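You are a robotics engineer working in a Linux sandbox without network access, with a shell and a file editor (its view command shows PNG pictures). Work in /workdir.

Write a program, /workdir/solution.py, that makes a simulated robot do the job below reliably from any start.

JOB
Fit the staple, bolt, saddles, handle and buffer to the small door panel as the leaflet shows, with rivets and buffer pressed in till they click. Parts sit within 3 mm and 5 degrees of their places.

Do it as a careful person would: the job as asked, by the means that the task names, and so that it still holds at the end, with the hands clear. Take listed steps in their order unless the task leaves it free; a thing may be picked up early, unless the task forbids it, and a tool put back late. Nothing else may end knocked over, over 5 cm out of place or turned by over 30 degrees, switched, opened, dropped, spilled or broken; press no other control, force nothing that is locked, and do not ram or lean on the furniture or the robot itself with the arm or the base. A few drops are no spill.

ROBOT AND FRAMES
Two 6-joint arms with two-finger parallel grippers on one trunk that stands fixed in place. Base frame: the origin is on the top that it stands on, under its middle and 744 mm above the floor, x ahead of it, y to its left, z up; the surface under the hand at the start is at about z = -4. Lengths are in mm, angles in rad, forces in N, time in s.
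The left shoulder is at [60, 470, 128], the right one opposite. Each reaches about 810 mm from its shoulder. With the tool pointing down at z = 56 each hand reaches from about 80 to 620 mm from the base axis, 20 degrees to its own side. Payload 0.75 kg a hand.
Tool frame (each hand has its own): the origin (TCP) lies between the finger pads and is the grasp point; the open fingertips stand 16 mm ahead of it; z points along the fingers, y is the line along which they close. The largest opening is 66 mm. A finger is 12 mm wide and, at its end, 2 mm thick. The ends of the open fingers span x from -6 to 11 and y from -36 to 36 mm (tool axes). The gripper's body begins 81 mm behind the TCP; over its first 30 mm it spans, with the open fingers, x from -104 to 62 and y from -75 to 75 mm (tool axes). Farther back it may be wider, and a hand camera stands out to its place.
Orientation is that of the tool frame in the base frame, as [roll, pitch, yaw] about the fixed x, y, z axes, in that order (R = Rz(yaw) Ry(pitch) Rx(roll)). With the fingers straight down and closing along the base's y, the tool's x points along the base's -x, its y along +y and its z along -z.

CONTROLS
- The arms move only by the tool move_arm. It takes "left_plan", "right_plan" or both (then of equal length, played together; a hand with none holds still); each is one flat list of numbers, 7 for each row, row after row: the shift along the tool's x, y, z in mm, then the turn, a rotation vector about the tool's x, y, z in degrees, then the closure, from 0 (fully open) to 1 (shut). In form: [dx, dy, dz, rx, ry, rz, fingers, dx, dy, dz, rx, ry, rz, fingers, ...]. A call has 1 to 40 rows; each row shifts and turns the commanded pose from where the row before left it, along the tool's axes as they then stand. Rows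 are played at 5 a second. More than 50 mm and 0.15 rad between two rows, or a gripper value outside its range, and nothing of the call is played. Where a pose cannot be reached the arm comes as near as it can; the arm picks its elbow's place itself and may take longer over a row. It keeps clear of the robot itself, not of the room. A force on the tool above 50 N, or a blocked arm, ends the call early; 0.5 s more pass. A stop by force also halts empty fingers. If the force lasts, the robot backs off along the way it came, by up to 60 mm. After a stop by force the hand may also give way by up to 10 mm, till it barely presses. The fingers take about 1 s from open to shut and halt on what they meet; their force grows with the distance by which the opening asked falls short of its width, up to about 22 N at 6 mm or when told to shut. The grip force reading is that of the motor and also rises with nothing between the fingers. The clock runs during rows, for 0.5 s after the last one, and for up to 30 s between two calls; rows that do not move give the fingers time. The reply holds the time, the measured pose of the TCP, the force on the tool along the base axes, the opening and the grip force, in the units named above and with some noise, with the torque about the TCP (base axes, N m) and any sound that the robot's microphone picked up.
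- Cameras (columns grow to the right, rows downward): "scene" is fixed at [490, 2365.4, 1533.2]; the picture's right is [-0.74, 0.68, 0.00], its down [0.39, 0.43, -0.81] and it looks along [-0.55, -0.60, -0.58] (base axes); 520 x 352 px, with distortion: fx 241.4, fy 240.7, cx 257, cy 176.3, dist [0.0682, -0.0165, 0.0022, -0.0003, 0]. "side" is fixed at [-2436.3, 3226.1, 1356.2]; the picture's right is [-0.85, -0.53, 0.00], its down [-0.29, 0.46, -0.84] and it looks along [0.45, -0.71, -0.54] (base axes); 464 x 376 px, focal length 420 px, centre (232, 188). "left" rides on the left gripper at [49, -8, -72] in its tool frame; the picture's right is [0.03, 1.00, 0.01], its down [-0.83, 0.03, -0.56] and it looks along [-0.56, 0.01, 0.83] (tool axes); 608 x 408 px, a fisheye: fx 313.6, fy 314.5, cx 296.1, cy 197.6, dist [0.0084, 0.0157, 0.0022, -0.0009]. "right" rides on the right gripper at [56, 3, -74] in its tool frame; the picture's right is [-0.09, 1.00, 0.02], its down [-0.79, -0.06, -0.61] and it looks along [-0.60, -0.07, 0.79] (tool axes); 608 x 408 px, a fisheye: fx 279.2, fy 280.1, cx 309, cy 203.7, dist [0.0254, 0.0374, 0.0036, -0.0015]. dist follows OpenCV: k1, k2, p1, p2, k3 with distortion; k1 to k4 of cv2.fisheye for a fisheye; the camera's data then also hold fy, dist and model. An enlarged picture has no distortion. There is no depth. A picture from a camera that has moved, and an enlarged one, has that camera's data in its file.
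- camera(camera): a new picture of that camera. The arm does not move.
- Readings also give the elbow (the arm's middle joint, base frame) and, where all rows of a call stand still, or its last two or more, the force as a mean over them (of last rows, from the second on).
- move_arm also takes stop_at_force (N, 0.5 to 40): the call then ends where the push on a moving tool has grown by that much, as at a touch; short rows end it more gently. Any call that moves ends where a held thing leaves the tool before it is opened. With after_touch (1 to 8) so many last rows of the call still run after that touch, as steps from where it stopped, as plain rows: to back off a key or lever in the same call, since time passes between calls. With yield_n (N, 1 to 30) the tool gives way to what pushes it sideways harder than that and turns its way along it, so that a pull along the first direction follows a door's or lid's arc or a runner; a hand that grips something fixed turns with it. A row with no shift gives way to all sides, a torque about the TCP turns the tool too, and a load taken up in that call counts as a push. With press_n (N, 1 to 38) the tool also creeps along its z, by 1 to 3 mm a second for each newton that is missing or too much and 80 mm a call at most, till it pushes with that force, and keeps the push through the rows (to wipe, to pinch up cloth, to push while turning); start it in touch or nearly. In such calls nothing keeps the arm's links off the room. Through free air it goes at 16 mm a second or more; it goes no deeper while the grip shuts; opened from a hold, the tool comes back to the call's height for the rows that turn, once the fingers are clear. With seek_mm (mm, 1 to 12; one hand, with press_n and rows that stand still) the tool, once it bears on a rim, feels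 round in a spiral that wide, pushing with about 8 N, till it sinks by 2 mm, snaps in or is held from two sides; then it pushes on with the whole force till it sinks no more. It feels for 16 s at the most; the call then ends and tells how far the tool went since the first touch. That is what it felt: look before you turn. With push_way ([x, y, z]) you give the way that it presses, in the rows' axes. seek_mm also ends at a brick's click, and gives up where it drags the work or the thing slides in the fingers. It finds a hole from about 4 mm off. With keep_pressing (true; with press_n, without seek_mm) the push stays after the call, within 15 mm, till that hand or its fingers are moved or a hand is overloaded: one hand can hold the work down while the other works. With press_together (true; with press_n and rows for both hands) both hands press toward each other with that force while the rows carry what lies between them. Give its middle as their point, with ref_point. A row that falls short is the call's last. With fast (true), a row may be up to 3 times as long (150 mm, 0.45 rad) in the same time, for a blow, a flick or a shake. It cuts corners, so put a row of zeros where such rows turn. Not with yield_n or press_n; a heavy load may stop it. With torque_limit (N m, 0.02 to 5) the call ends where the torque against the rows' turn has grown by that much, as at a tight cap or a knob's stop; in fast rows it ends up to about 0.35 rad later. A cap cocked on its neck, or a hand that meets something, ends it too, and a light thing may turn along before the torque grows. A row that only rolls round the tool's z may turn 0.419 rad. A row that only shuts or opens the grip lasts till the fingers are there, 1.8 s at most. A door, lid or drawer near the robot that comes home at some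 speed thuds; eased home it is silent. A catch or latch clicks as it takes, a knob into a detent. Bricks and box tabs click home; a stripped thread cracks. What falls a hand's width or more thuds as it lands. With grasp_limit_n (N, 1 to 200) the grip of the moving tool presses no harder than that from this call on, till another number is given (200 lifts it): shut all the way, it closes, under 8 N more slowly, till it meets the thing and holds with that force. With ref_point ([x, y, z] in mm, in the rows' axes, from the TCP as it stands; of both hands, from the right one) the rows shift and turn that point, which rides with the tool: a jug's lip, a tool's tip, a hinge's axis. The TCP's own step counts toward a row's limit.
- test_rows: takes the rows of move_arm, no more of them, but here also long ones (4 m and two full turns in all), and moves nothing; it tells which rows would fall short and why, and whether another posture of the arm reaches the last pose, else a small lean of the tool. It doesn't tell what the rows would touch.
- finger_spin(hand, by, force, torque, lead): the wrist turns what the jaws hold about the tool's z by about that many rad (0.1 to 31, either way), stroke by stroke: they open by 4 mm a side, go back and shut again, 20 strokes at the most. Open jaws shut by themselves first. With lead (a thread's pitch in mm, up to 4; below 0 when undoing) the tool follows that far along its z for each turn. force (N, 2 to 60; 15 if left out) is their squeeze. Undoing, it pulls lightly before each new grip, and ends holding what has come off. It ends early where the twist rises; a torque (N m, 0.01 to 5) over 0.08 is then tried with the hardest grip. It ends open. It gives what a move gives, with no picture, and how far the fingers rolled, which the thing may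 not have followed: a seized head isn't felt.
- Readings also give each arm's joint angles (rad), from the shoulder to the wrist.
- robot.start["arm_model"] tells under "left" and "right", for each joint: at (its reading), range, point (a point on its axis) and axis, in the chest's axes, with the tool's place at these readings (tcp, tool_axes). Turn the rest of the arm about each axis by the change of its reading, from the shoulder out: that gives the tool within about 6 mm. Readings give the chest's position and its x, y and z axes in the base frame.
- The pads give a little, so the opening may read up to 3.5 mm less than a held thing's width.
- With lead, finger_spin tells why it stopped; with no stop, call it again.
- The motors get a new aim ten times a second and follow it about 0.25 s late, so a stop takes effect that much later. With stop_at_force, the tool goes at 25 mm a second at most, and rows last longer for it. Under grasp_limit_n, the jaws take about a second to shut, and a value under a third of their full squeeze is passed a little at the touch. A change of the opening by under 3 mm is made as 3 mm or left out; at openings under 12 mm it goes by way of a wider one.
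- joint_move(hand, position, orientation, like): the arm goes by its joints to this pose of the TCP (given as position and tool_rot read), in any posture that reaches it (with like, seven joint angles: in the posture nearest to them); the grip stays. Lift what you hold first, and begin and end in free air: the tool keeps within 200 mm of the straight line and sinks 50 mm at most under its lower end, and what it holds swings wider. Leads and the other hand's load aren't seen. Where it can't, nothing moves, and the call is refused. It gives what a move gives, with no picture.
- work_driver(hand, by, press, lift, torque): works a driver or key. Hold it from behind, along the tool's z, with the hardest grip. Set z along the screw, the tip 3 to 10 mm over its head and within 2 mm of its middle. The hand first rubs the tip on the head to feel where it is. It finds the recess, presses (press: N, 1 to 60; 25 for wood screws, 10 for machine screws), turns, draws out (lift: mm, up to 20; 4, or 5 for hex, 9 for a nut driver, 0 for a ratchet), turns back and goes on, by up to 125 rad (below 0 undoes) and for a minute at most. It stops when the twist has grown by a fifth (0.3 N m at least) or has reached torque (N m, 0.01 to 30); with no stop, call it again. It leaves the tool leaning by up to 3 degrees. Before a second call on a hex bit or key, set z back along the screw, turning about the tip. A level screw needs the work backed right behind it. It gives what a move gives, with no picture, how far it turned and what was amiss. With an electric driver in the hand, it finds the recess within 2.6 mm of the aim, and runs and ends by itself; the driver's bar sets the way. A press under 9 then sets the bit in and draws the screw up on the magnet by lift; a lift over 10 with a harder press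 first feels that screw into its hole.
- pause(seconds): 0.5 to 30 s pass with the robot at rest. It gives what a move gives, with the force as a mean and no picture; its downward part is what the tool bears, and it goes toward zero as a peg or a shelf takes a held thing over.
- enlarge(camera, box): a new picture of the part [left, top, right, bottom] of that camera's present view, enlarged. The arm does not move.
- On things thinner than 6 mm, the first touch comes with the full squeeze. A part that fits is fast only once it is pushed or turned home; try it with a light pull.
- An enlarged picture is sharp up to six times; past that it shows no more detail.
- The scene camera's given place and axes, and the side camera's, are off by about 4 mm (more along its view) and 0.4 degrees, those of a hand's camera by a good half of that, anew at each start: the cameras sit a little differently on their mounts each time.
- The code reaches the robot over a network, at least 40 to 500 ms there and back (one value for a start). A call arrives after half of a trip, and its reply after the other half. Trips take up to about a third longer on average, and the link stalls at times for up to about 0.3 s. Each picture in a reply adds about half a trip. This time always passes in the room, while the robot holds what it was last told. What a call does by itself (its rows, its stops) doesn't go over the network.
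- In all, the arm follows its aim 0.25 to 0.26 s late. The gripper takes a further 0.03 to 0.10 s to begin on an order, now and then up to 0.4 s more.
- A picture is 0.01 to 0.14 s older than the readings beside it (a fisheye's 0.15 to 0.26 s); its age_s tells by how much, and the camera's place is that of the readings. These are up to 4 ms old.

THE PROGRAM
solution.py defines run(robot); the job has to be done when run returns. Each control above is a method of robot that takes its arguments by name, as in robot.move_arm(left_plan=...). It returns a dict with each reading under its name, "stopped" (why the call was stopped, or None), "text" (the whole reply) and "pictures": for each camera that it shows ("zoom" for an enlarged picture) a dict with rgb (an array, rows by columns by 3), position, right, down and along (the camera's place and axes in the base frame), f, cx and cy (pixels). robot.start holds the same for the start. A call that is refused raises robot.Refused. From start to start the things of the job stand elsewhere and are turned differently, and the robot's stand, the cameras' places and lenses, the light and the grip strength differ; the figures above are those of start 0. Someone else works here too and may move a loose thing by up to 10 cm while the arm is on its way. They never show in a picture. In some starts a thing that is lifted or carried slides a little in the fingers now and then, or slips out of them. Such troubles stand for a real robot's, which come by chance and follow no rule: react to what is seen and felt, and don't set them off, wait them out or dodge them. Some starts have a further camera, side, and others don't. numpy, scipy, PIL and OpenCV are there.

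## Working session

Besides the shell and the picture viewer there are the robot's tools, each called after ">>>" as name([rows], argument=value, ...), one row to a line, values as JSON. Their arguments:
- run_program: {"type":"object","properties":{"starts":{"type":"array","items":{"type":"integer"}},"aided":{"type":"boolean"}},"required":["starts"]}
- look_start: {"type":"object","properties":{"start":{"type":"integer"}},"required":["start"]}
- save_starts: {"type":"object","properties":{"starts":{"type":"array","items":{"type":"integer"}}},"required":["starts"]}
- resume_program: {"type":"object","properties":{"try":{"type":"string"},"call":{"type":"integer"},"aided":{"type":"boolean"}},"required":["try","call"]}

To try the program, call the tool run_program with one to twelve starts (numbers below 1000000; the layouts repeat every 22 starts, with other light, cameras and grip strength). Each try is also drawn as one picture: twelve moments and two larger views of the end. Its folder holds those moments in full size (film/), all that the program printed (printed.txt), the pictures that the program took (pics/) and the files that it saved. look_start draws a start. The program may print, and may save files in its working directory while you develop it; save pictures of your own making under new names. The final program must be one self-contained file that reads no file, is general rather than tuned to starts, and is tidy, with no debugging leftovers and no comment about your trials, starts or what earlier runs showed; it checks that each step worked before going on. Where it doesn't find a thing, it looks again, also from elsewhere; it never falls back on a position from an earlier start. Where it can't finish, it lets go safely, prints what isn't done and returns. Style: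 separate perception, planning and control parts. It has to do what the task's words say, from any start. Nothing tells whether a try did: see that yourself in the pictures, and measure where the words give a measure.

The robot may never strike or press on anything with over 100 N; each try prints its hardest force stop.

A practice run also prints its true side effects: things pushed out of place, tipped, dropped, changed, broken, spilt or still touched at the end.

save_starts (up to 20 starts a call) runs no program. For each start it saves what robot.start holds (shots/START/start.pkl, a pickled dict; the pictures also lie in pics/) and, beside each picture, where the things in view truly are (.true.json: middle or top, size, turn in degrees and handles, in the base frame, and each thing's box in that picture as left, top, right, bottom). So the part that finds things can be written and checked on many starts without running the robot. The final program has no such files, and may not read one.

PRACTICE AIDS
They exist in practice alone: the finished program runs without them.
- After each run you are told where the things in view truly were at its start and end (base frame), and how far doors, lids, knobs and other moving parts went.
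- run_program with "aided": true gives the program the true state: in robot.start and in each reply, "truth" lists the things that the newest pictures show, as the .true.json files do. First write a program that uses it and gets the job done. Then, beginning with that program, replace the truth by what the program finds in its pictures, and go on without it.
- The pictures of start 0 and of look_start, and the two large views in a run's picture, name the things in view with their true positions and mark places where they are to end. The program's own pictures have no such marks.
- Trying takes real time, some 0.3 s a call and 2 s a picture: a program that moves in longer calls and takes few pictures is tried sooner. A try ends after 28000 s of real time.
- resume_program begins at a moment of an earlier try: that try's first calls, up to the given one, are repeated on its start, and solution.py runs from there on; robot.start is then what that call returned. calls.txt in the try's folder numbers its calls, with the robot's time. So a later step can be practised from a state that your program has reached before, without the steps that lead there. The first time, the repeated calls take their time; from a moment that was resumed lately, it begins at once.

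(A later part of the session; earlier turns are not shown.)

```bash
cd /workdir && cat src/30_recognition.py
```

```text
# ======================================================================================
# Perception: finding parts by colour and fitting their outlines to edges
# ======================================================================================

@dataclass(eq=False)
class Sighting:
    """A part as one or more photos show it. Support is the share of its outline that lies on edges."""
    kind: Kind
    pose: np.ndarray
    support: float
    shown: float

    @property
    def middle(self):
        return apply(self.pose, self.kind.middle)

    def unless_beaten(self, rivals, margin):
        """This sighting, or the best rival that has clearly more support and shows about as much."""
        return max((seen for seen in rivals if seen.support > self.support + margin and seen.shown > 0.6 * self.shown),
                   key=lambda seen: seen.support, default=self)


def outline(photo, kind, frame, count):
    """Points on the visible outline of a part, their pixels and normals, and the share that is in view."""
    below = apply(invert(frame), photo.eye)[2] < 0
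    loops = [loop - below * kind.PLATE * kind.scale * UP for loop in kind.sheets + kind.rims]
    shapes = kind.solids + loops
    corners = apply(frame, np.vstack(shapes))
    pixels = np.clip(photo.project(corners), -9000, 9000).astype(np.float32)
    firsts = np.cumsum([0] + [len(shape) for shape in shapes])
    hulls = [cv2.convexHull(pixels[a:b], returnPoints=False)[:, 0] + a for a, b in zip(firsts, firsts[1:])]
    body = np.zeros(photo.rgb.shape[:2], np.uint8)
    for hull in hulls[:len(kind.pieces)]:
        cv2.fillConvexPoly(body, np.round(16 * pixels[hull]).astype(np.int32), 1, shift=4)
    tails, heads = np.concatenate(hulls), np.concatenate([np.append(hull[1:], hull[0]) for hull in hulls])
    strokes = pixels[heads] - pixels[tails]
    run = np.append(0, np.cumsum(norm(strokes) + 1e-6))
    share, stroke = np.modf(np.interp((np.arange(3 * count) + 0.5) * run[-1] / (3 * count), run, range(len(run))))
    stroke = stroke.astype(int)
    points = corners[tails[stroke]] + share[:, None] * (corners[heads] - corners[tails])[stroke]
    normals, pixels = unit(strokes[stroke, ::-1] * [1, -1]), photo.project(points)
    free = (photo.sample(body, pixels + 1.7 * normals) == 0) | (tails[stroke] >= firsts[len(kind.pieces)])
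    inside = photo.inside(pixels, 5)
    seen = np.nonzero(free & inside & (photo.sample(photo.hidden, pixels) == 0))[0]
    shown = inside.mean() * len(seen) / max((free & inside).sum(), 1)
    seen = seen[np.linspace(0, len(seen) - 1, min(count, len(seen))).astype(int)]
    return points[seen], pixels[seen], normals[seen], shown


def edges_across(photo, pixels, normals, reach, breadth):
    """Offsets and strengths (0 to 1) of the clearest edges in short strips across an outline."""
    steps, lanes = np.arange(-reach - 4, reach + 5), range(-2 * breadth, 2 * breadth + 1, 2)
    lines = (pixels[:, None] + normals[:, None] * steps[:, None]).astype(np.float32)
    along = (normals[:, None, ::-1] * [1, -1]).astype(np.float32)
    tones = sum(cv2.remap(photo.tone, lines + lane * along, None, cv2.INTER_LINEAR, borderMode=cv2.BORDER_REPLICATE)
                for lane in lanes) / len(lanes)
    jump = jumps(tones)
    before, here, after = jump[:, :-2], jump[:, 1:-1], jump[:, 2:]
    peaks = here * ((here > before) & (here >= after))
    offsets = steps[4:-4] + (peaks > 0) * 0.5 * (before - after) / np.minimum(before + after - 2 * here, -1e-6)
    best = np.argsort(-peaks, 1)[:, :4]
    peaks, offsets = np.take_along_axis(peaks, best, 1), np.take_along_axis(offsets, best, 1)
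    noise = 6 * photo.grain / len(lanes) ** 0.4
    return offsets, peaks ** 2 / (peaks ** 2 + noise ** 2 + 0.1 * peaks[:, :1] ** 2)


def balanced(strengths, normals):
    """The strength of an outline's edges: half of it their mean, half of it that in their weakest direction."""
    weights = (normals @ ring(1)[:12, :2].T) ** 2
    return (strengths.mean() + (strengths @ weights / np.maximum(weights.sum(0), len(weights) / 8)).min()) / 2


def refine(photos, kind, guess, spread, slack=1.5, expected=None, pivot=None, axes=np.eye(3), wary=False):
    """Draws a part's pose onto the edges in the photos, from up to about twice the slack (mm) away.

    The spread tells how far it may shift along, and turn about, the axes through the pivot.
    A wary fit gives little support to an outline that only runs along straight lines.
    """
    expected = guess if expected is None else expected
    pivot = apply(expected, kind.middle) if pivot is None else pivot
    stiffness = np.kron(np.eye(2), axes.T) / np.array(spread)[:, None]
    frame = guess
    for tolerance in np.geomspace(slack, 0.1, 12):
        strayed = stiffness @ to_twist(shifted(frame, -pivot) @ invert(shifted(expected, -pivot)))
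        rows, gaps, support, shown = [stiffness], [-strayed], [], []
        for photo in photos:
            points, pixels, normals, share = outline(photo, kind, frame, 160)
            if len(points) < 12:
                continue
            density = photo.density(pivot)
            width, breadth = np.clip(tolerance * density, 0.9, 20), int(np.clip(density / 1.4, 1, 3))
            offsets, strengths = edges_across(photo, pixels, normals, int(3 * width) + 2, breadth)
            weights = strengths * np.exp(-0.5 * (offsets / width) ** 2)
            total = weights.sum(1)
            trust = np.sqrt(total / (total + 0.2) * 60 * share / len(points)) / width
            pull = np.column_stack([photo.f * normals, ((photo.centre - pixels) * normals).sum(1)])
            pull = pull @ photo.camera[:3, :3].T / ((points - photo.eye) @ photo.camera[:3, 2])[:, None]
            rows.append(trust[:, None] * np.hstack([pull, np.cross(points - pivot, pull)]))
            gaps.append(trust * (weights * offsets).sum(1) / (total + 1e-9))
            sure = ~photo.underfoot(points) | (np.arange(len(points)) % 4 == 0)
            support.append(balanced(weights[sure].max(1), normals[sure]) if wary else weights.max(1).mean())
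            shown.append(share)
        if not shown:
            return Sighting(kind, guess, 0.0, 0.0)
        frame = nudged(frame, np.linalg.lstsq(np.vstack(rows), np.concatenate(gaps), rcond=None)[0], pivot)
    return Sighting(kind, frame, np.average(support, weights=shown), max(shown))


def best_guesses(photo, kind, frames, shifts, step, count):
    """Of all the poses, each with all the shifts, those whose outline runs along most edges."""
    shrink = max(1, round(step * photo.density(frames[0, :3, 3]) / 2))
    streaks = photo.streaks(shrink)
    moves = (shifts @ photo.camera[:3, :3]).astype(np.float32)

    def score(points, bins, moves):
        local = points[:, None] + moves
        scaled = local[..., :2] * (np.float32(photo.f / shrink) / np.maximum(local[..., 2:], 1))
        cells = np.clip(scaled + np.float32((photo.centre + 0.5) / shrink), 0, streaks.shape[1] - 1).astype(int)
        return streaks[bins[:, None], cells[..., 1], cells[..., 0]].mean(0)

    guesses = []
    for frame in frames:
        points, _, normals, shown = outline(photo, kind, frame, 72)
        if len(points) < 24:
            continue
        points = apply(invert(photo.camera), points).astype(np.float32)
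        bins = np.round(np.arctan2(normals[:, 1], normals[:, 0]) * 8 / np.pi).astype(int) % 8
        likely = np.argsort(-score(points[::4], bins[::4], moves))[:40]
        scores = score(points, bins, moves[likely]) * min(1, 0.4 + shown)
        guesses.append((scores.max(), shifted(frame, shifts[likely[scores.argmax()]])))
    return sorted(guesses, key=lambda guess: -guess[0])[:count]


def guess_lying(photo, kind, face, spot, reach, count=4):
    """Likely poses of a part that lies on a face, within reach of a spot on a level surface."""
    step = np.clip(kind.radius / 25, 1.0, 3.0)
    around = np.pi if kind.turns == 2 and face is kind.lying else 2 * np.pi
    rotations = turn(2, np.arange(0, around, 2.2 * step / kind.radius)) @ face
    span = np.arange(-reach, reach + step, 1.2 * step)
    shifts = block(span, span, 0)
    return best_guesses(photo, kind, kind.resting(rotations, spot), shifts[norm(shifts) <= reach], step, count)


def find_anyhow(photos, kind, point):
    """The part near a point, in whatever attitude and at whatever height, from two close photos."""
    step = np.clip(kind.radius / 22, 1.0, 3.5)
    count = 3000 if kind.turns < 3 else 500
    rotations = Rotation.random(count, random_state=0).as_matrix()
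    tilts = Rotation.from_rotvec(np.random.default_rng(0).normal(0, 0.13, (count, 3))).as_matrix()
    faces = np.array(kind.faces)[np.arange(count) % len(kind.faces)]
    rotations = np.vstack([rotations, turn(2, np.linspace(0, 2 * np.pi, count)) @ tilts @ faces])
    span = np.arange(-7, 7.1) * 1.3 * step
    across = block(span, span, 0) @ photos[0].camera[:3, :3].T
    guesses = []
    for score, frame in best_guesses(photos[0], kind, pose(rotations, point - rotations @ kind.middle), across, step, 150):
        along = np.arange(-30, 30, step)[:, None] * unit(apply(frame, kind.middle) - photos[0].eye)
        guesses += [(score + more, guess) for more, guess in best_guesses(photos[1], kind, frame[None], along, step, 1)]
    sightings = []
    for _, guess in sorted(guesses, key=lambda guess: -guess[0])[:20]:
        seen = refine(photos, kind, guess, (10, 10, 10, 0.3, 0.3, 0.3), 1.3 * step)
        seen.support = np.mean([refine([photo], kind, seen.pose, (1, 1, 1, 0.01, 0.01, 0.01), 0.7, wary=True).support
                                for photo in photos])
        sightings.append(seen)
    return max(sightings, key=lambda seen: seen.support * min(1, 0.4 + seen.shown), default=None)


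def find_held(photos, kind, held):
    """The part in the hand that took the first photo. It may have slid, turned or rolled between the pads."""
    tool = photos[0].tool
    axes, pivot = tool[:3, :3], apply(tool, FINGERTIP - 4 * UP)
    step = np.clip(kind.radius / 40, 0.7, 1.5)
    span = np.arange(-9, 9.1, step)

    def fit(guess, roll):
        spread = (1, 0.7, 1, roll, 0.06, 0.012)
        return refine(photos, kind, guess, spread, 1.2, pivot=pivot, axes=axes, wary=len(photos) == 1)

    best = fit(tool @ held, 0.012)
    pitching, rolling = (1, block(span, 0, span), 0.012, 0.05), (0, block(0, span, span), 0.06, 0.1)
    for axis, shifts, roll, margin in (pitching, rolling, pitching):
        frames = np.array([nudged(best.pose, np.append(np.zeros(3), angle * DEG * axes[:, axis]), pivot)
                           for angle in range(-48, 49, 4)])
        guesses = best_guesses(photos[0], kind, frames, shifts @ axes.T, step, 3)
        best = best.unless_beaten([fit(guess, roll) for _, guess in guesses], margin)
    if len(photos) > 1:
        askew = [refine(photos, kind, best.pose, (5, 5, 5, 0.2, 0.2, 0.2), slack) for slack in (2.5, 5)]
        best = best.unless_beaten(askew, 0.13)
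    return best


def lying_spread(kind):
    """How far a lying part may be off a guess; the long bolt may rest aslant on something."""
    return (20, 20, 8, 0.2, 0.1, 0.3) if kind.name == "bolt" else (20, 20, 0.5, 0.02, 0.02, 0.5)


def tint(rgb, table):
    """For each material, how clearly (above 0) colours differ from the table's in its way."""
    red, green, blue = np.moveaxis(np.log((rgb + 8) / (table + 8)), -1, 0)
    yellow = (red + green) / 2 - blue + np.maximum(green - 0.15, 0) - 0.05
    return {"steel": np.minimum(blue - red - 0.13, blue - 0.1),
            "black": np.minimum(blue - red - 0.13, -red - 0.4),
            "red": red - green - 0.25,
            "brass": np.minimum(yellow, green - red + 0.3 + np.maximum(green - blue - 0.2, 0))}


def certainty(photo, seen, table):
    """Support of a sighting, raised or lowered by how clearly it has its material's colour."""
    cover = photo.cover(seen.kind.pieces, seen.pose)
    border = cv2.dilate(cover, disc(3 * min(photo.density(seen.middle), 8))) - cover
    inner, outer = (photo.tone[(mask > 0) & (photo.hidden == 0)] for mask in (cover, border))
    if not len(inner) or not len(outer):
        return 0.0
    grounds = [table, np.median(outer, 0)] if seen.kind.colour == "brass" else [table]
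    clarity = min(np.percentile(tint(inner, ground)[seen.kind.colour], 55) for ground in grounds)
    return seen.support + min(clarity, 0.25) - 0.3 * (clarity < 0)


def coloured_spots(photo, table, density):
    """Pixels in the middle of part-sized patches of each material's colour."""
    tints, spots = tint(photo.tone, table), []
    for colour in ("steel", "black", "red"):
        mask = ((tints[colour] > 0) & (photo.hidden == 0)).astype(np.uint8)
        mask = cv2.morphologyEx(mask, cv2.MORPH_CLOSE, disc(1.5 * density))
        wide = cv2.distanceTransform(mask, cv2.DIST_L2, 3) > 22 * density
        mask &= cv2.distanceTransform((~wide).astype(np.uint8), cv2.DIST_L2, 3) > 33 * density
        mask = cv2.morphologyEx(mask, cv2.MORPH_OPEN, disc(2.2 * density))
        mask = cv2.morphologyEx(mask, cv2.MORPH_CLOSE, disc(7 * density))
        _, _, stats, centres = cv2.connectedComponentsWithStats(mask)
        spots += [(colour, centre) for centre, area in zip(centres[1:], stats[1:, 4])
                  if area > (80 if colour == "red" else 250) * density ** 2]
    ground = cv2.medianBlur(photo.rgb, 2 * int(15 * density) + 1).astype(np.float32)
    shine = np.clip(np.minimum(tints["brass"], tint(photo.tone, ground)["brass"]), 0, 0.3) * (photo.hidden == 0)
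    shine = cv2.GaussianBlur(shine, (0, 0), 5 * density) * (5 * density) ** 2
    xx, xy, yy = (cv2.Sobel(shine, -1, 2 - k, k) / 4 for k in range(3))
    bump = -(xx + yy) / 2 - 1.2 * np.hypot((xx - yy) / 2, xy)
    rows, columns = np.nonzero((bump > 0.002) & (bump == cv2.dilate(bump, disc(9 * density))))
    return spots + [("brass", np.array([columns[k], rows[k]], float)) for k in np.argsort(-bump[rows, columns])]
```

```bash
cd /workdir && cat src/40_bench.py
```

```text
# ======================================================================================
# Perception: what stands and lies on the bench
# ======================================================================================

class Relief:
    """Height of the obstacles over the bench, in cells of 1 mm, widened by several margins."""
    CORNER = np.array([-250, -700])
    MARGINS = (1, 2, 4, 10)

    def __init__(self, level, pieces):
        heights = np.full((1400, 1100), level, np.float32)
        for piece in sorted(pieces, key=lambda piece: piece[:, 2].max()):
            hull = cv2.convexHull(np.round(16 * (piece[:, :2] - self.CORNER)).astype(np.int32))
            cv2.fillConvexPoly(heights, hull, piece[:, 2].max(), shift=4)
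        self.maps = {margin: cv2.dilate(heights, disc(margin)) for margin in self.MARGINS}

    def height(self, points, margin):
        x, y = (np.clip(points[..., k] - self.CORNER[k] + 0.5, 0, size - 1).astype(np.int32)
                for k, size in enumerate((1100, 1400)))
        return self.maps[margin][y, x]

    def clearance(self, points, margin):
        """How far rows of points stay above everything within the margin."""
        return (points[..., 2] - self.height(points, margin)).min(-1)

    def hides(self, points, eye):
        slope = (eye - points) / np.maximum((eye - points)[..., 2:], 1.0)
        return self.clearance(points[..., None, :] + slope[..., None, :] * [[8], [16], [24]], 1) < 0


class Bench:
    """The table with its fixed things, the loose parts and the parts that are in their seats."""

    def __init__(self, calibration):
        self.panel, self.scale, self.holes = calibration.panel, calibration.scale, calibration.holes
        self.level = self.panel[2, 3] - PANEL_TOP * self.scale
        self.kinds = catalogue(self.scale)
        self.shoulders = calibration.shoulders
        self.overviews = [photo for photo, _, _ in calibration.sightings]
        self.furniture = {kind: None for kind in furniture(self.scale)}
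        self.leaflet = None
        self.loose, self.fitted = [], {}
        self.wood = {side: self._table_colour(side) for side in SIDES}

    def _table_colour(self, side):
        around = block(np.arange(-300, 301, 8), np.arange(-280, 100, 8), -PANEL_TOP)
        around = apply(self.panel, self.scale * around[(abs(around[:, 0]) > 190) | (around[:, 1] < -175)])
        return np.median(np.vstack([photo.sample(photo.tone, photo.project(around[photo.shows(around)]))
                                    for photo in self.overviews if photo.side == side]), 0)

    def seat_pose(self, seat):
        return self.panel @ pose(turn(2, seat.yaw), self.scale * np.array(seat.position))

    def upon(self, seat):
        """The later seats that are filled and lie on or in the part of this one."""
        return [later for later in SEATS[SEATS.index(seat) + 1:] if later in self.fitted
                and norm(np.subtract(later.position, seat.position)) < self.kinds[seat.name].radius]

    def in_the_way(self, seat):
        """The loose parts that lie at a seat, in the order in which they are best taken away."""
        kind = self.kinds[seat.name]
        room = apply(self.seat_pose(seat), kind.probes)[:, None]
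        near = [part for part in self.loose
                if self.on_panel(part.middle) and norm((apply(part.pose, part.kind.probes) - room)[..., :2]).min() < 26]
        return sorted(near, key=lambda part: (part.kind is kind, part.kind.radius))

    def find_seated(self, photos, seat):
        """The part that stands at or near a seat, if one shows there."""
        kind, frame = self.kinds[seat.name], self.seat_pose(seat)
        for part in map(self.fitted.get, self.upon(seat)):
            photos = [photo.without(part.kind.seated.pieces, part.pose, 0.7) for photo in photos]
        spread = (1, 1, 2, 0.02, 0.02, 0.01) if kind.is_pin else (2, 2, 1, 0.03, 0.03, 0.05)
        seen = max((refine(photos, kind.seated, shifted(frame, lift * UP), spread, slack)
                    for lift, slack in ((0, 0.6), (1, 1.5), (3, 1.5))), key=lambda seen: seen.support)
        if kind.is_pin:
            sure = certainty(photos[0], seen, self.wood[photos[0].side]) > 0.58 and norm((seen.pose - frame)[:2, 3]) < 2.2
        else:
            span, frames = np.arange(-10, 10.1), shifted(frame, UP) @ pose(turn(2, np.arange(-12, 13, 2) * DEG))
            amiss = [refine(photos, kind, guess, spread)
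                     for _, guess in best_guesses(photos[0], kind, frames, block(span, span, 0), 1, 3)]
            seen = seen.unless_beaten(amiss, max(0.12, 0.5 - seen.support))
            sure = seen.support > 0.34
        say(' seated', seat.name, tw(invert(frame) @ seen.pose), round(kind.distance(seen.pose, frame), 2), round(seen.support, 2), round(certainty(photos[0], seen, self.wood[photos[0].side]), 2))  #DEV
        for k, photo in enumerate(photos): shot(photo, [seen], 'seated%d' % k)  #DEV
        return Sighting(kind, seen.pose, seen.support, seen.shown) if sure else None

    def sits_well(self, seen, seat):
        return seen.kind.is_pin or seen.kind.distance(seen.pose, self.seat_pose(seat)) < 1.5 + seen.kind.radius / 50

    def vacate(self, seat, seen):
        """Notes that a seat's part is gone, or sits amiss and so counts as loose, like the pins in it."""
        for later in self.upon(seat):
            pin = self.fitted.pop(later)
            pin.pose = pose(self.seat_pose(seat)[:3, :3], pin.pose[:3, 3])
            self.loose.append(pin)
        del self.fitted[seat]
        self.loose += [seen] if seen else []

    def missing(self):
        """The kinds of which fewer parts are known than the job needs."""
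        known = [part.kind for part in self.loose + list(self.fitted.values())]
        return [kind for name, kind in self.kinds.items() if known.count(kind) < sum(s.name == name for s in SEATS)]

    def on_panel(self, points, border=0):
        local = apply(invert(self.panel), points)[..., :2]
        low, high = self.scale * PANEL_IN_JIG[0][[0, -1], :2]
        return ((local > low + border) & (local < high - border)).all(-1)

    def ground(self, point):
        """The spot on the panel or the table under a point."""
        return np.append(point[:2], self.panel[2, 3] if self.on_panel(point) else self.level)

    def wall_gap(self, points):
        """How far points keep from where walls may be: beside the arms' feet and behind the leaflet."""
        local = (points - self.panel[:3, 3]) @ self.panel[:3, :2]
        right, left = apply(invert(self.panel), self.shoulders)[:, 0]
        front = 110 if self.leaflet is None else apply(invert(self.panel), self.leaflet[0][:3, 3])[1]
        return np.minimum(np.minimum(right + 105 - local[..., 0], local[..., 0] - left + 160), front + 180 - local[..., 1])

    def relief(self, without=None):
        pieces = [apply(self.panel, self.scale * piece) for piece in PANEL_IN_JIG]
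        pieces += [ring(53, 45), ring(30, 70)]
        pieces += [loop + shoulder for shoulder in self.shoulders for loop in (ring(85, -60), ring(45, 20))]
        frame, width = self.leaflet or (self.panel @ pose(None, self.scale * np.array([0, 100, -PANEL_TOP])), 700)
        pieces += [apply(frame, block((-width / 2, width / 2), (depth, 0.48 * width), 1.4 * depth + 12))
                   for depth in np.arange(-2, 0.48 * width, 4)]
        for thing in self.loose + list(self.fitted.values()) + list(self.furniture.values()):
            if thing is not None and thing is not without:
                pieces += [apply(thing.pose, piece) for piece in thing.kind.pieces]
        return Relief(self.level, pieces)

    def landmarks(self, photo, point):
        """The fixed features of the panel that a photo shows round a point, as one shape."""
        solids = [lathe((2.2, 0), (0.6, 2.2)) + pip for pip in PANEL_PIPS]
        solids += [part.kind.solids[0] / self.scale + seat.position + 0.5 * UP for seat, part in self.fitted.items()
                   if part.kind.is_pin]
        covered = [apply(part.pose, rim.mean(0)) for part in self.fitted.values() for rim in part.kind.rims]
        rims = PANEL_MARKS + [ring(3.8 if hole == 8 else 2.8) + PANEL_HOLES[hole] for hole in range(9)
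                              if all(norm(self.holes[hole] - spot) > 8 for spot in covered)]

        def shown(shapes):
            centres = apply(self.panel, self.scale * np.array([shape.mean(0) for shape in shapes]))
            return list(itertools.compress(shapes, photo.shows(centres) & (norm(centres - point) < 130))) or shapes[:1]

        return Kind("landmarks", "steel", self.scale, [], shown(solids), rims=shown(rims))

    def drift(self, photo, point):
        """How far the panel round a point appears shifted in a photo, by the arm's remaining error."""
        marks = self.landmarks(photo, point)
        shifts = block(np.arange(-4, 4.1, 0.5), np.arange(-4, 4.1, 0.5), 0) @ photo.camera[:3, :3].T
        guesses = [guess for _, guess in best_guesses(photo, marks, self.panel[None], shifts, 0.7, 1)]
        seen = max((refine([photo], marks, guess, (1, 1, 1, 0.003, 0.003, 0.004), 0.8, self.panel, point)
                    for guess in guesses + [self.panel]), key=lambda seen: seen.support)
        MARKS.append(Sighting(marks, self.panel, seen.support, seen.shown))  #DEV
        return (apply(seen.pose @ invert(self.panel), point) - point) * (seen.support > 0.25)

    def find_furniture(self, photo):
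        """Looks for the rack and the stand, which stand square to the panel."""
        spot = photo.cast(np.array(photo.rgb.shape[:2]) / 2, self.level)
        span = np.arange(-270, 271, 3.0)
        shifts = block(span, span, 0)
        shifts = shifts[photo.shows(spot + shifts) & ~self.on_panel(spot + shifts, -40)]
        for kind, known in self.furniture.items():
            if not len(shifts) or (known and known.support * known.shown > 0.6):
                continue
            frames = kind.resting(self.panel[:3, :3] @ turn(2, np.arange(-4, 5, 2) * DEG), spot + shifts.mean(0))
            for _, guess in best_guesses(photo, kind, frames, shifts - shifts.mean(0), 3, 3):
                seen = refine([photo], kind, guess, (20, 20, 1, 0.005, 0.005, 0.05), 3)
                if seen.support > 0.55 and seen.support * seen.shown > (known.support * known.shown if known else 0.36):
                    self.furniture[kind] = known = seen

    def find_leaflet(self):
        """Finds the leaflet's lower edge: a long step from wood to paper beyond the panel."""
        along, away = np.arange(-440, 441, 5.0), np.arange(95, 330, 2.0)
        floor = shifted(self.panel, -PANEL_TOP * self.scale * UP)
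        cells = apply(floor, block(along, away, 0))
        votes, views = np.zeros(len(cells)), np.zeros(len(cells))
        for photo in self.overviews:
            shown = photo.shows(cells) & ~self.on_panel(photo.cast(photo.project(cells), self.panel[2, 3]), -3)
            pale = tint(photo.sample(photo.tone, photo.project(cells)), self.wood[photo.side])["steel"] > 0
            votes, views = votes + (shown & pale), views + shown
        paper = ((votes + 0.005) / (views + 0.01)).reshape(len(along), -1)
        best = 25
        for slant in np.arange(-9, 9.1, 0.5) * DEG:
            rows = np.arange(len(away)) + np.round(along * np.tan(slant) / 2).astype(int)[:, None]
            sheared = np.take_along_axis(paper, np.clip(rows, 0, len(away) - 1), 1)
            step = np.clip(2 * (sheared[:, 4:] - sheared[:, :-4]) - 1, 0, 1)
            row = step.sum(0).argmax()
            if step[:, row].sum() > best:
                best = step[:, row].sum()
                runs, count = ndimage.label(sheared[:, row + 3:row + 6].mean(1) > 0.35)
                run = along[runs == 1 + ndimage.sum(step[:, row], runs, range(1, count + 1)).argmax()]
                middle = (run.mean(), away[row + 2] + run.mean() * np.tan(slant), 0)
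                self.leaflet = floor @ pose(turn(2, slant), middle), np.ptp(run) + 8

    def suspects(self, photo, thorough):
        """Rough sightings, in an overview, of parts that are not known yet."""
        relief, wood = self.relief(), self.wood[photo.side]
        density = photo.density(photo.cast(np.array(photo.rgb.shape[:2]) / 2, self.level))
        found = []
        for colour, pixel in coloured_spots(photo, wood, np.clip(density, 0.8, 3)):
            spot = photo.cast(pixel, self.panel[2, 3] + 4) - 4 * UP
            if not self.on_panel(spot):
                spot = photo.cast(pixel, self.level + 4) - 4 * UP
            elif colour == "steel":
                continue
            if relief.height(spot, 1) > spot[2] + 40 or self.wall_gap(spot) < -20 or spot[0] < -90:
                continue
            known = found + self.loose + list(self.fitted.values())
            if any(covers(photo, part, pixel) for part in known if part.kind.colour == colour or not thorough):
                continue
            seen = self.identify(photo, [kind for kind in self.missing() if kind.colour == colour], spot, 0.4, thorough)
            if seen and seen.support > 0.36 and (thorough or relief.clearance(apply(seen.pose, seen.kind.points), 1) > -20):
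                found.append(seen)
        return sorted(found + (self.strays(photo, relief) if thorough else []), key=lambda seen: -seen.support)

    def strays(self, photo, relief):
        """Rough sightings, by shape, of missing parts that lie on or against something of their own colour."""
        spots = np.array([self.ground(spot) for spot in block(np.arange(-50, 651, 48), np.arange(-600, 601, 48), 0)])
        spots = spots[photo.shows(spots) & (relief.height(spots, 1) < spots[:, 2] + 40) & (self.wall_gap(spots) > -20)
                      & (norm(spots - photo.eye) < 480)]
        patches = photo.project(spots[:, None] + lathe((10, 0), (20, 0), (30, 0)))
        tints = tint(photo.sample(photo.tone, patches), self.wood[photo.side])
        kinds = [kind for kind in self.missing() if not kind.is_pin]
        for part in self.loose + list(self.fitted.values()):
            if any(part.kind.resembles(kind) for kind in kinds):
                photo = photo.without(part.kind.pieces, part.pose, 2)
        sightings = [self.identify(photo, [kind], spot, 28 / kind.radius, self.on_panel(spot))
                     for kind in kinds for spot in spots[(tints[kind.colour] > 0).mean(1) > 0.1]]
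        sightings = [seen for seen in sightings if seen and seen.shown > 0.5 and seen.support > 0.36]
        return sorted(sightings, key=lambda seen: -seen.support)[:1]

    def identify(self, photo, kinds, spot, stray, thorough=False):
        """The best fitting part of these kinds that lies near a spot, if any is likely."""
        sightings = [refine([photo], kind, guess, lying_spread(kind), 0.5 + kind.radius / 30, wary=True)
                     for kind in kinds for face in kind.faces[:None if thorough else 1]
                     for score, guess in guess_lying(photo, kind, face, spot, 7 + stray * kind.radius)
                     if score > (0.45 if thorough else 0.55)]
        sightings = [seen for seen in sightings if certainty(photo, seen, self.wood[photo.side]) > 0.52]
        return max(sightings, key=lambda seen: seen.support + 0.2 * (seen.kind.name == "bolt"), default=None)

    def find_again(self, photo, part):
        """A loose part in a close photo, if it is still about where it was."""
        kind, step = part.kind, np.clip(part.kind.radius / 25, 1.0, 2.0)
        span = np.arange(-8, 8.1) * step
        guesses = [guess for _, guess in best_guesses(photo, kind, part.pose[None], block(span, span, 0), step, 1)]
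        sightings = [refine([photo], kind, guess, (20, 20, 0.3, 0.015, 0.015, 0.5), 0.5 + kind.radius / 30, wary=True)
                     for guess in guesses + [part.pose]]
        sightings = [seen for seen in sightings if certainty(photo, seen, self.wood[photo.side]) > 0.52]
        anew = self.identify(photo, [kind], self.ground(part.middle), 15 / kind.radius)
        seen = max(sightings + [anew] * bool(anew), key=lambda seen: seen.support - 0.05 * (seen is anew), default=None)
        return seen if seen and seen.support > max(0.3, 0.55 * part.support) and seen.shown > 0.3 else None

    def lies_plainly(self, seen):
        """Whether a part is clearly seen to lie on its usual face on the bare table or panel."""
        kind = seen.kind
        under = self.relief(seen).height(apply(seen.pose, kind.probes), 1).max()
        return (seen.support > 0.55 and under < self.ground(seen.middle)[2] + 1
                and abs(angle_between(seen.pose[:3, 2], UP) - angle_between(kind.lying[:, 2], UP)) < 4 * DEG)

    def height_of(self, seen):
        return apply(seen.pose, seen.kind.points)[:, 2].min() - self.ground(seen.middle)[2]

    def is_real(self, seen, photo):
        """Whether a sighting from two sides is clear enough to be a part, however that lies."""
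        return (seen.support > (0.38 if seen.kind.is_pin else 0.51) and self.height_of(seen) > -6
                and certainty(photo, seen, self.wood[photo.side]) > 0.6)

    def grounded(self, seen, eye):
        """The part moved along the line of sight till it touches the table or panel, if it nearly does."""
        gap, ray = self.height_of(seen), seen.middle - eye
        frame = shifted(seen.pose, -gap * (gap < 3) * ray / ray[2])
        return Sighting(seen.kind, seen.kind.rolled_level(frame), seen.support, seen.shown)


def covers(photo, part, pixel):
    """Whether a part appears at a pixel, or within a few mm of it."""
    near = 4 * photo.density(part.middle)
    if norm(photo.project(part.middle) - pixel) > (1 + part.kind.radius / 3) * near:
        return False
    return photo.sample(photo.cover(part.kind.pieces, part.pose), pixel + lathe((near / 2, 0), (near, 0))[:, :2]).any()
```

```bash
cd /workdir && cat src/50_planning.py
```

```text
# ======================================================================================
# Planning
# ======================================================================================

HOVER = 40.0    # height from which the hand looks before it goes down
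STROKE = 22.0   # how far a part is raked


@dataclass
class Move:
    """One carry of a part: to its seat, or to a spot from which it can be gripped anew."""
    part: Sighting
    side: str
    grip: Grip
    target: np.ndarray
    final: bool
    cost: float
    leeway: float = 0.0


def other(side):
    return SIDES[1 - SIDES.index(side)]


def distance_to_link(points, first, last):
    """Distances of rows of points from the line between two joints."""
    link, points = (last - first)[..., None, :], points - first[..., None, :]
    share = np.clip((points * link).sum(-1) / (link * link).sum(-1), 0, 1)
    return norm(points - share[..., None] * link)


class Planner:
    """Chooses grips, viewpoints and paths. Without a bench it only knows to stay high."""

    def __init__(self, calibration, bench=None, without=None):
        self.calibration, self.bench = calibration, bench
        self.relief = bench.relief(without) if bench else Relief(
            40, [block((x, 850), (-700, 700), 1.4 * (x - 380)) for x in range(400, 700, 10)])

    def parked(self, side):
        sign = self.calibration.arms[side].sign
        return self.calibration.arms[side].inverse(pose(turn(2, sign * np.pi / 2) @ turn(1, np.pi - 0.4),
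                                                        [300, -sign * 390, 230]))

    def trunk_gap(self, side, q):
        """How far hand and forearm keep from where the robot would halt them: at the arm's foot and at the mast."""
        arm = self.calibration.arms[side]
        elbow, wrist, _, tool = arm.frames(q)
        hull = np.vstack([HAND[::2], finger_points(23, 23)[::3]])
        girth = np.select([hull[:, 2] > -60, (abs(hull[:, 0]) < 21) & (hull[:, 2] > -99)], [9, 4], -3)
        points, forearm = apply(tool, hull), np.linspace(wrist, elbow, 12, axis=-2)
        beyond = np.stack([norm((points - arm.shoulder)[..., :2]) - 88, points[..., 2] - 67], -1)
        gaps = [norm(np.maximum(beyond, 0)) - 25, norm(points - arm.shoulder) - 73,
                distance_to_link(points, 0 * UP, 66 * UP) - 37, distance_to_link(points, *MAST) - 18]
        return np.minimum((np.min(gaps, 0) - girth).min(-1), distance_to_link(forearm, *MAST).min(-1) - 66)

    def body_gaps(self, side, q, load=None):
        """How far the hand's body and the arm stay above things, and how far from walls and the robot."""
        arm = self.calibration.arms[side]
        elbow, wrist, _, tool = arm.frames(q + self.calibration.offsets(side, q))
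        points = apply(self.calibration.tool(side, q), HAND)
        forearm = np.linspace(wrist, elbow, 11, axis=1)[:, :8] - 65 * UP
        above = self.relief.clearance(np.concatenate([points, forearm], 1), 10)
        outer = HAND[norm(HAND[:, :2]) > 55][::2]
        outer = apply(tool, outer if load is None else np.vstack([outer, load]))
        gaps = [distance_to_link(outer, elbow, wrist) - 36, distance_to_link(outer, arm.shoulder, elbow) - 50,
                distance_to_link(outer, *MAST) - 15, 290 - arm.sign * outer[..., 1]]
        if self.bench:
            corner = arm.shoulder + 300 * (turn(2, arm.sign * q[:, :1]) @ turn(1, q[:, 1:2]))[..., 2]
            gaps += [self.bench.wall_gap(points), self.bench.wall_gap(corner) - 25]
        return above, np.minimum(np.hstack(gaps).min(1), self.trunk_gap(side, q))

    def costs(self, side, tools, fingers, leeway=0.0):
        """How awkward tool poses are, when they are approached from above; infinite if impossible."""
        arm = self.calibration.arms[side]
        q, over = self.calibration.joints(side, np.array([tools, shifted(tools, HOVER * UP)]))
        slack = np.minimum(arm.slack(q), arm.slack(over))
        costs = np.full(len(tools), np.inf)
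        able = np.nonzero((slack > 0.02 - leeway / 40) & (abs(q - over).max(1) < 0.6) & (tools[:, 2, 2] < -0.4))[0]
        if len(able):
            above, beside = self.body_gaps(side, q[able])
            trunk = self.trunk_gap(side, over[able])
            beside = np.minimum(beside, trunk)
            tips = apply(tools[able], fingers)
            clear = (above > 5 - 2 * leeway) & (beside > -2 * leeway) & (self.relief.clearance(tips, 1) > -1.2 - leeway)
            watcher = self.calibration.tool(other(side), self.parked(other(side))) @ self.calibration.mount(other(side))
            screens = angle_between(tools[able, :3, 2], tips[:, 0] - watcher[:3, 3]) < 45 * DEG
            costs[able] = np.where(clear, 0, np.inf) + (
                sum(1.5 * (self.relief.clearance(tips, margin) < -1.2) for margin in (2, 4))
                + 3 * np.exp(-abs(above) / 12) + np.exp(-abs(beside) / 10) + 7 * np.exp(-np.maximum(trunk, 0) / 12)
                + 2 * np.exp(-slack[able] / 0.15) + 3 * (1 + tools[able, 2, 2])
                + 4 * (screens & self.bench.on_panel(tips[:, 0])))
        return costs

    def hold_costs(self, kind, holds, frames, leeway=0.0):
        """Cost of holding a part in each pose (rows) with each pair of hand and grip (columns)."""
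        strain = {}
        for side, arm in self.calibration.arms.items():
            beyond = norm((frames[:, :3, 3] - arm.shoulder)[:, :2]) - kind.reach
            strain[side] = np.exp(np.minimum(beyond / 18, 4))
        return np.transpose([grip.cost / 2 + strain[side] + self.costs(side, frames @ grip.tool, grip.fingers, leeway)
                             for side, grip in holds])

    def stopovers(self, kind, attitude, count):
        """Poses in which a part could be set down free on the table."""
        x, y, yaw = grid(np.arange(100, 541, 20), np.arange(-460, 461, 20), np.arange(0, 360, 15) * DEG)
        spots = np.column_stack([x, y, np.full(len(x), self.bench.level)])
        order = np.random.default_rng(0).permutation(len(x))[:15 * count]
        frames = kind.resting(turn(2, yaw[order]) @ attitude, spots[order])
        points = np.concatenate([apply(frames, kind.probes), spots[order, None] + lathe((12, 0), (26, 0))], 1)
        free = self.relief.height(points, 10).max(1) < self.bench.level + 1
        free &= abs(points[:, :, None, :2] - self.bench.shoulders[:, :2]).max(-1).min((1, 2)) > FOOT + 28
        return frames[free & (points[..., 0].min(1) > 20)][:count]

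    def takings(self, part, failed, leeway):
        """All pairs of hand and grip, and the cost of taking a part with each. Failed ones count against their like."""
        kind = part.kind
        holds = list(itertools.product(SIDES, kind.grips))
        grudge = [sum(2.5 * grip.likeness(tried) for hand, tried in failed if hand == side and tried in kind.grips)
                  for side, grip in holds]
        return holds, self.hold_costs(kind, holds, part.pose[None], leeway)[0] + grudge

    def clearing(self, part, failed, leeway):
        """The cheapest carry that takes a part from where it is and lays it on the table."""
        holds, taking = self.takings(part, failed, leeway)
        moves = [self.laying(part, *holds[k], invert(holds[k][1].tool), taking[k] + 30)
                 for k in np.argsort(taking)[:8] if np.isfinite(taking[k])]
        return min(moves, key=lambda move: move.cost, default=Move(part, *holds[0], part.pose, False, np.inf))

    def next_move(self, part, seat, failed, detour, leeway):
        """The first carry of the cheapest way to a seat, straight or by a detour."""
        kind = part.kind
        holds, taking = self.takings(part, failed, leeway)
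        keep = [k for k, (_, grip) in enumerate(holds) if grip.seats or k in np.argsort(taking)[:8]]
        holds, taking = [holds[k] for k in keep], taking[keep]
        targets = shifted(self.bench.seat_pose(seat), kind.proud * UP) @ kind.symmetries
        leaving = np.where([grip.seats for _, grip in holds], self.hold_costs(kind, holds, targets, leeway), np.inf)
        detour = detour and np.isfinite(taking.min() + leaving.min())
        if detour:
            stops = self.stopovers(kind, kind.lying, 400)
            holding, onward = self.hold_costs(kind, holds, stops), leaving
            for _ in range(3):
                onward = np.vstack([leaving, holding + 4 + (holding + onward.min(0)).min(1, keepdims=True)])
            targets, leaving = np.vstack([targets, stops]), onward
        total = taking + leaving
        target, hold = np.unravel_index(total.argmin(), total.shape)
        if detour and not np.isfinite(total.min()):
            return self.clearing(part, failed, leeway)
        return Move(part, *holds[hold], targets[target], target < kind.turns, total.min(), leeway)

    def laying(self, part, side, grip, held, cost=0.0):
        """A carry that lets a part go, as it sits in the hand, as nearly on its usual face as can be."""
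        kind, pointing = part.kind, held[2, :3]
        flat = min(kind.lying @ kind.symmetries[:, :3, :3], key=lambda attitude: attitude[2] @ pointing)
        best = Move(part, side, grip, part.pose, False, np.inf)
        for tilt in np.linspace(0, swing(flat @ pointing, -UP), 12):
            stops = self.stopovers(kind, Rotation.from_rotvec(tilt).as_matrix() @ flat, 150)
            sunk = self.bench.level - apply(stops @ invert(held), grip.fingers)[..., 2].min(initial=self.bench.level)
            stops = shifted(stops, sunk * UP)
            costs = (self.costs(side, stops @ invert(held), grip.fingers) + cost + 30 * norm(tilt) + sunk
                     + norm(stops[:, :3, 3] - part.middle) / 100)
            if costs.min(initial=np.inf) < best.cost:
                best = Move(part, side, grip, stops[costs.argmin()], False, costs.min())
        return best

    def raking(self, part):
        """The hand, the tool pose and the stroke with which shut fingertips drag a part out of a corner."""
        points = apply(part.pose, part.kind.points)
        top = points[points[:, 2] > points[:, 2].max() - 1].mean(0)
        heading, tilt, flip, lean = (DEG * angle for angle in grid(np.arange(0, 360, 15), (0, 20), (0, 180), (-20, 0, 20)))
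        ways = turn(2, heading)[..., 1]
        rotations = turn(2, heading) @ turn(0, -tilt) @ turn(2, flip) @ turn(1, np.pi - lean)
        tools = pose(rotations, top - 2 * ways - UP - rotations @ FINGERTIP)
        trail = points[::3] + ways[:, None, None] * [[[5]], [[12]], [[20]]]
        crowding = sum((self.relief.height(trail, margin) > part.middle[2]).mean((1, 2)) for margin in (1, 4, 10))
        costs = np.array([sum(self.costs(side, shifted(tools, way * ways), finger_points(0, 1), 1.0)
                              for way in (0, STROKE)) for side in SIDES])
        costs += 60 * crowding + 2 * abs(lean) - 2 * ways @ unit(self.bench.panel[:3, 3] - top)
        if not np.isfinite(costs.min()):
            raise Setback(f"the {part.kind.name} is out of reach")
        side, best = np.unravel_index(costs.argmin(), costs.shape)
        return SIDES[side], tools[best], STROKE * ways[best]

    def pressing(self, point, busy):
        """The hand and the tool pose that put the shut fingertips, or their lower corner, on a point."""
        yaw, lean = grid(np.arange(0, 360, 15) * DEG, np.array([0, -10, 10]) * DEG)
        rotations = turn(2, yaw) @ turn(1, np.pi - lean)
        tools = pose(rotations, point - rotations @ FINGERTIP - 4 * np.sign(lean)[:, None] * rotations[..., 0])
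        costs = np.array([self.costs(side, tools, finger_points(0, 4)) + (side != busy) + 2 * abs(lean)
                          + abs(self.calibration.joints(side, tools)[:, 5]) / 10 for side in SIDES])
        if not np.isfinite(costs.min()):
            raise Setback("there is no room to press")
        side, best = np.unravel_index(costs.argmin(), costs.shape)
        return SIDES[side], tools[best]

    def viewpoints(self, side, targets, distance, yaw, pitch, roll=0.0):
        """Joint angles that aim the camera at targets, and which of them are free."""
        rotation = turn(2, yaw) @ turn(1, np.pi - pitch) @ turn(0, roll)
        sight = self.calibration.mount(side)[:3, 3] + distance * turn(1, -0.3)[:, 2]
        tools = pose(rotation, targets - rotation @ sight)
        q = self.calibration.joints(side, tools)
        above, beside = self.body_gaps(side, q)
        above = np.minimum(above, self.relief.clearance(apply(tools, finger_points(0, 66)[::5]), 10))
        return q, (self.calibration.arms[side].slack(q) > 0.05) & (above > 35) & (beside > 10)

    def viewpoint(self, side, target, distance, *wanted):
        """The free view of a target that is nearest to a wanted yaw, pitch and roll (degrees), if any."""
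        angles = grid(np.arange(-180, 180, 15), np.arange(-30, 61, 10), np.arange(-30, 31, 15))
        q, free = self.viewpoints(side, target, distance, *(DEG * angle for angle in angles))
        off = abs((np.transpose(angles) - wanted + 180) % 360 - 180) @ [0.4, 1, 1]
        return q[free][off[free].argmin()] if free.any() else None

    def two_views(self, target, distance):
        """A hand and two of its postures that show a target from above and from some 30 degrees aside."""
        angles = grid(np.arange(-180, 180, 20) * DEG, np.arange(-45, 46, 15) * DEG, np.arange(-30, 31, 15) * DEG)
        choices = []
        for side in SIDES:
            q, free = self.viewpoints(side, target, distance, *angles)
            eyes = apply(self.calibration.tool(side, q), self.calibration.mount(side)[:3, 3])
            q, rays = q[free], eyes[free] - target
            hidden = self.relief.hides(target + ring(8, 2)[::3], eyes[free, None]).mean(1)
            costs = (4 * angle_between(rays, UP)[:, None] + 6 * abs(angle_between(rays[:, None], rays) - 32 * DEG)
                     + 0.5 * abs(q[:, None] - q).sum(2) + 2 * hidden + 2 * hidden[:, None] + 0.3 * abs(q[:, 3]))
            if len(q) > 1:
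                choices.append((costs.min(), side, q[list(np.unravel_index(costs.argmin(), costs.shape))]))
        return min(choices, key=lambda choice: choice[0], default=(0, None, []))[1:]

    def route(self, side, start, goal, width, load=None):
        """Joint waypoints to a goal, as low as is safe for the hand and the points of its load."""
        arm, chance = self.calibration.arms[side], np.random.default_rng(0)
        carried = finger_points(width, width)[::2]
        carried = carried if load is None else np.vstack([carried, load])

        def raised(q, height):
            lifted = arm.inverse(shifted(arm.forward(q), height * UP))
            return np.append(np.clip(lifted, arm.low, arm.high)[:3], q[3:])

        def detour():
            aside = chance.normal([0, -0.4, 0, 0, 0, 0], [0.5, 0.3, 0.3, 0.4, 0.3, 0.2])
            vias = np.clip(start + np.sort(chance.random((2, 6)), 0) * (goal - start) + aside, arm.low, arm.high)
            return [raised(start, chance.uniform(15, 70)), *vias, raised(goal, chance.uniform(15, 70)), goal]

        def margin(path):
            q = np.vstack([np.linspace(a, b, int(abs(a - b).max() / 0.03) + 2) for a, b in zip([start] + path, path)])
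            above, beside = self.body_gaps(side, q, load)
            above = np.minimum(above, self.relief.clearance(apply(self.calibration.tool(side, q), carried), 10))
            steps = np.arange(len(q))
            needed = np.minimum(np.minimum(above[0] + steps, above[-1] + steps[::-1]) - 4, 20)
            return min((above - needed).min(), beside.min() - min(beside[0], beside[-1], 16) + 4)

        paths = [[goal]] + [[raised(start, height), raised(goal, height), goal] for height in (30, 70, 130)]
        paths += sorted((detour() for _ in range(250)), key=lambda path: norm(np.diff(path, axis=0)).sum())
        margins = []
        for path in paths:
            margins.append(margin(path))
            if margins[-1] >= 0:
                break
        if max(margins) < -14:
            raise Setback("no clear path was found")
        return paths[np.argmax(margins)]


class Lookout:
    """Chooses overviews so that the places that matter most, and were seen least, come into view."""

    def __init__(self, planner):
        self.planner, bench = planner, planner.bench
        cells = block(np.arange(-50, 631, 20), np.arange(-560, 561, 20), bench.level)
        cells[:, 2] = planner.relief.height(cells, 1)
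        self.cells = cells[(cells[:, 2] < bench.level + 40) & (bench.wall_gap(cells) > 0)] + 2 * UP
        self.interest = np.exp(-(norm((self.cells[:, :2] - [290, -40]) / [290, 520])) ** 4)
        x, y, yaw, pitch = grid(np.arange(60, 541, 96), np.arange(-450, 451, 100), np.arange(0, 360, 45), (-12, 12))
        targets = np.column_stack([x, y, np.full(len(x), bench.level)])
        self.views, sights = [], []
        for side in SIDES:
            sample = next(photo for photo in bench.overviews if photo.side == side)
            q, free = planner.viewpoints(side, targets, 320, yaw * DEG, pitch * DEG)
            self.views += [(side, joints) for joints in q[free]]
            sights += [self.sight(sample, tool) for tool in planner.calibration.tool(side, q[free])]
        self.sights = np.array(sights)

    def sight(self, photo, tool):
        """How well (0 to 1) such a photo would show each cell, if taken from this tool pose."""
        eye = apply(tool @ invert(photo.tool), photo.eye)
        shown = photo.shows(apply(photo.tool @ invert(tool), self.cells + ring(14)[::8, None])).all(0)
        steep = np.clip(4 * unit(eye - self.cells)[:, 2] - 2.4, 0, 1) * (norm(eye - self.cells) < 480)
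        return steep * (shown & ~self.planner.relief.hides(self.cells, eye))

    def note(self, photo):
        self.interest *= 1 - 0.9 * self.sight(photo, photo.tool)

    def attend(self, point, radius, weight):
        """Makes the cells round a point matter as much as so many unseen ones."""
        bell = np.exp(-(norm(self.cells[:, :2] - point[:2]) / radius) ** 2)
        self.interest += weight * bell / max(bell.sum(), 1.0)

    def next_view(self, side, q):
        effort = [abs(joints - q).max() if other == side else 8 for other, joints in self.views]
        best = np.argmax(self.sights @ self.interest / np.add(effort, 8))
        self.sights[best] = 0
        return self.views[best]
```

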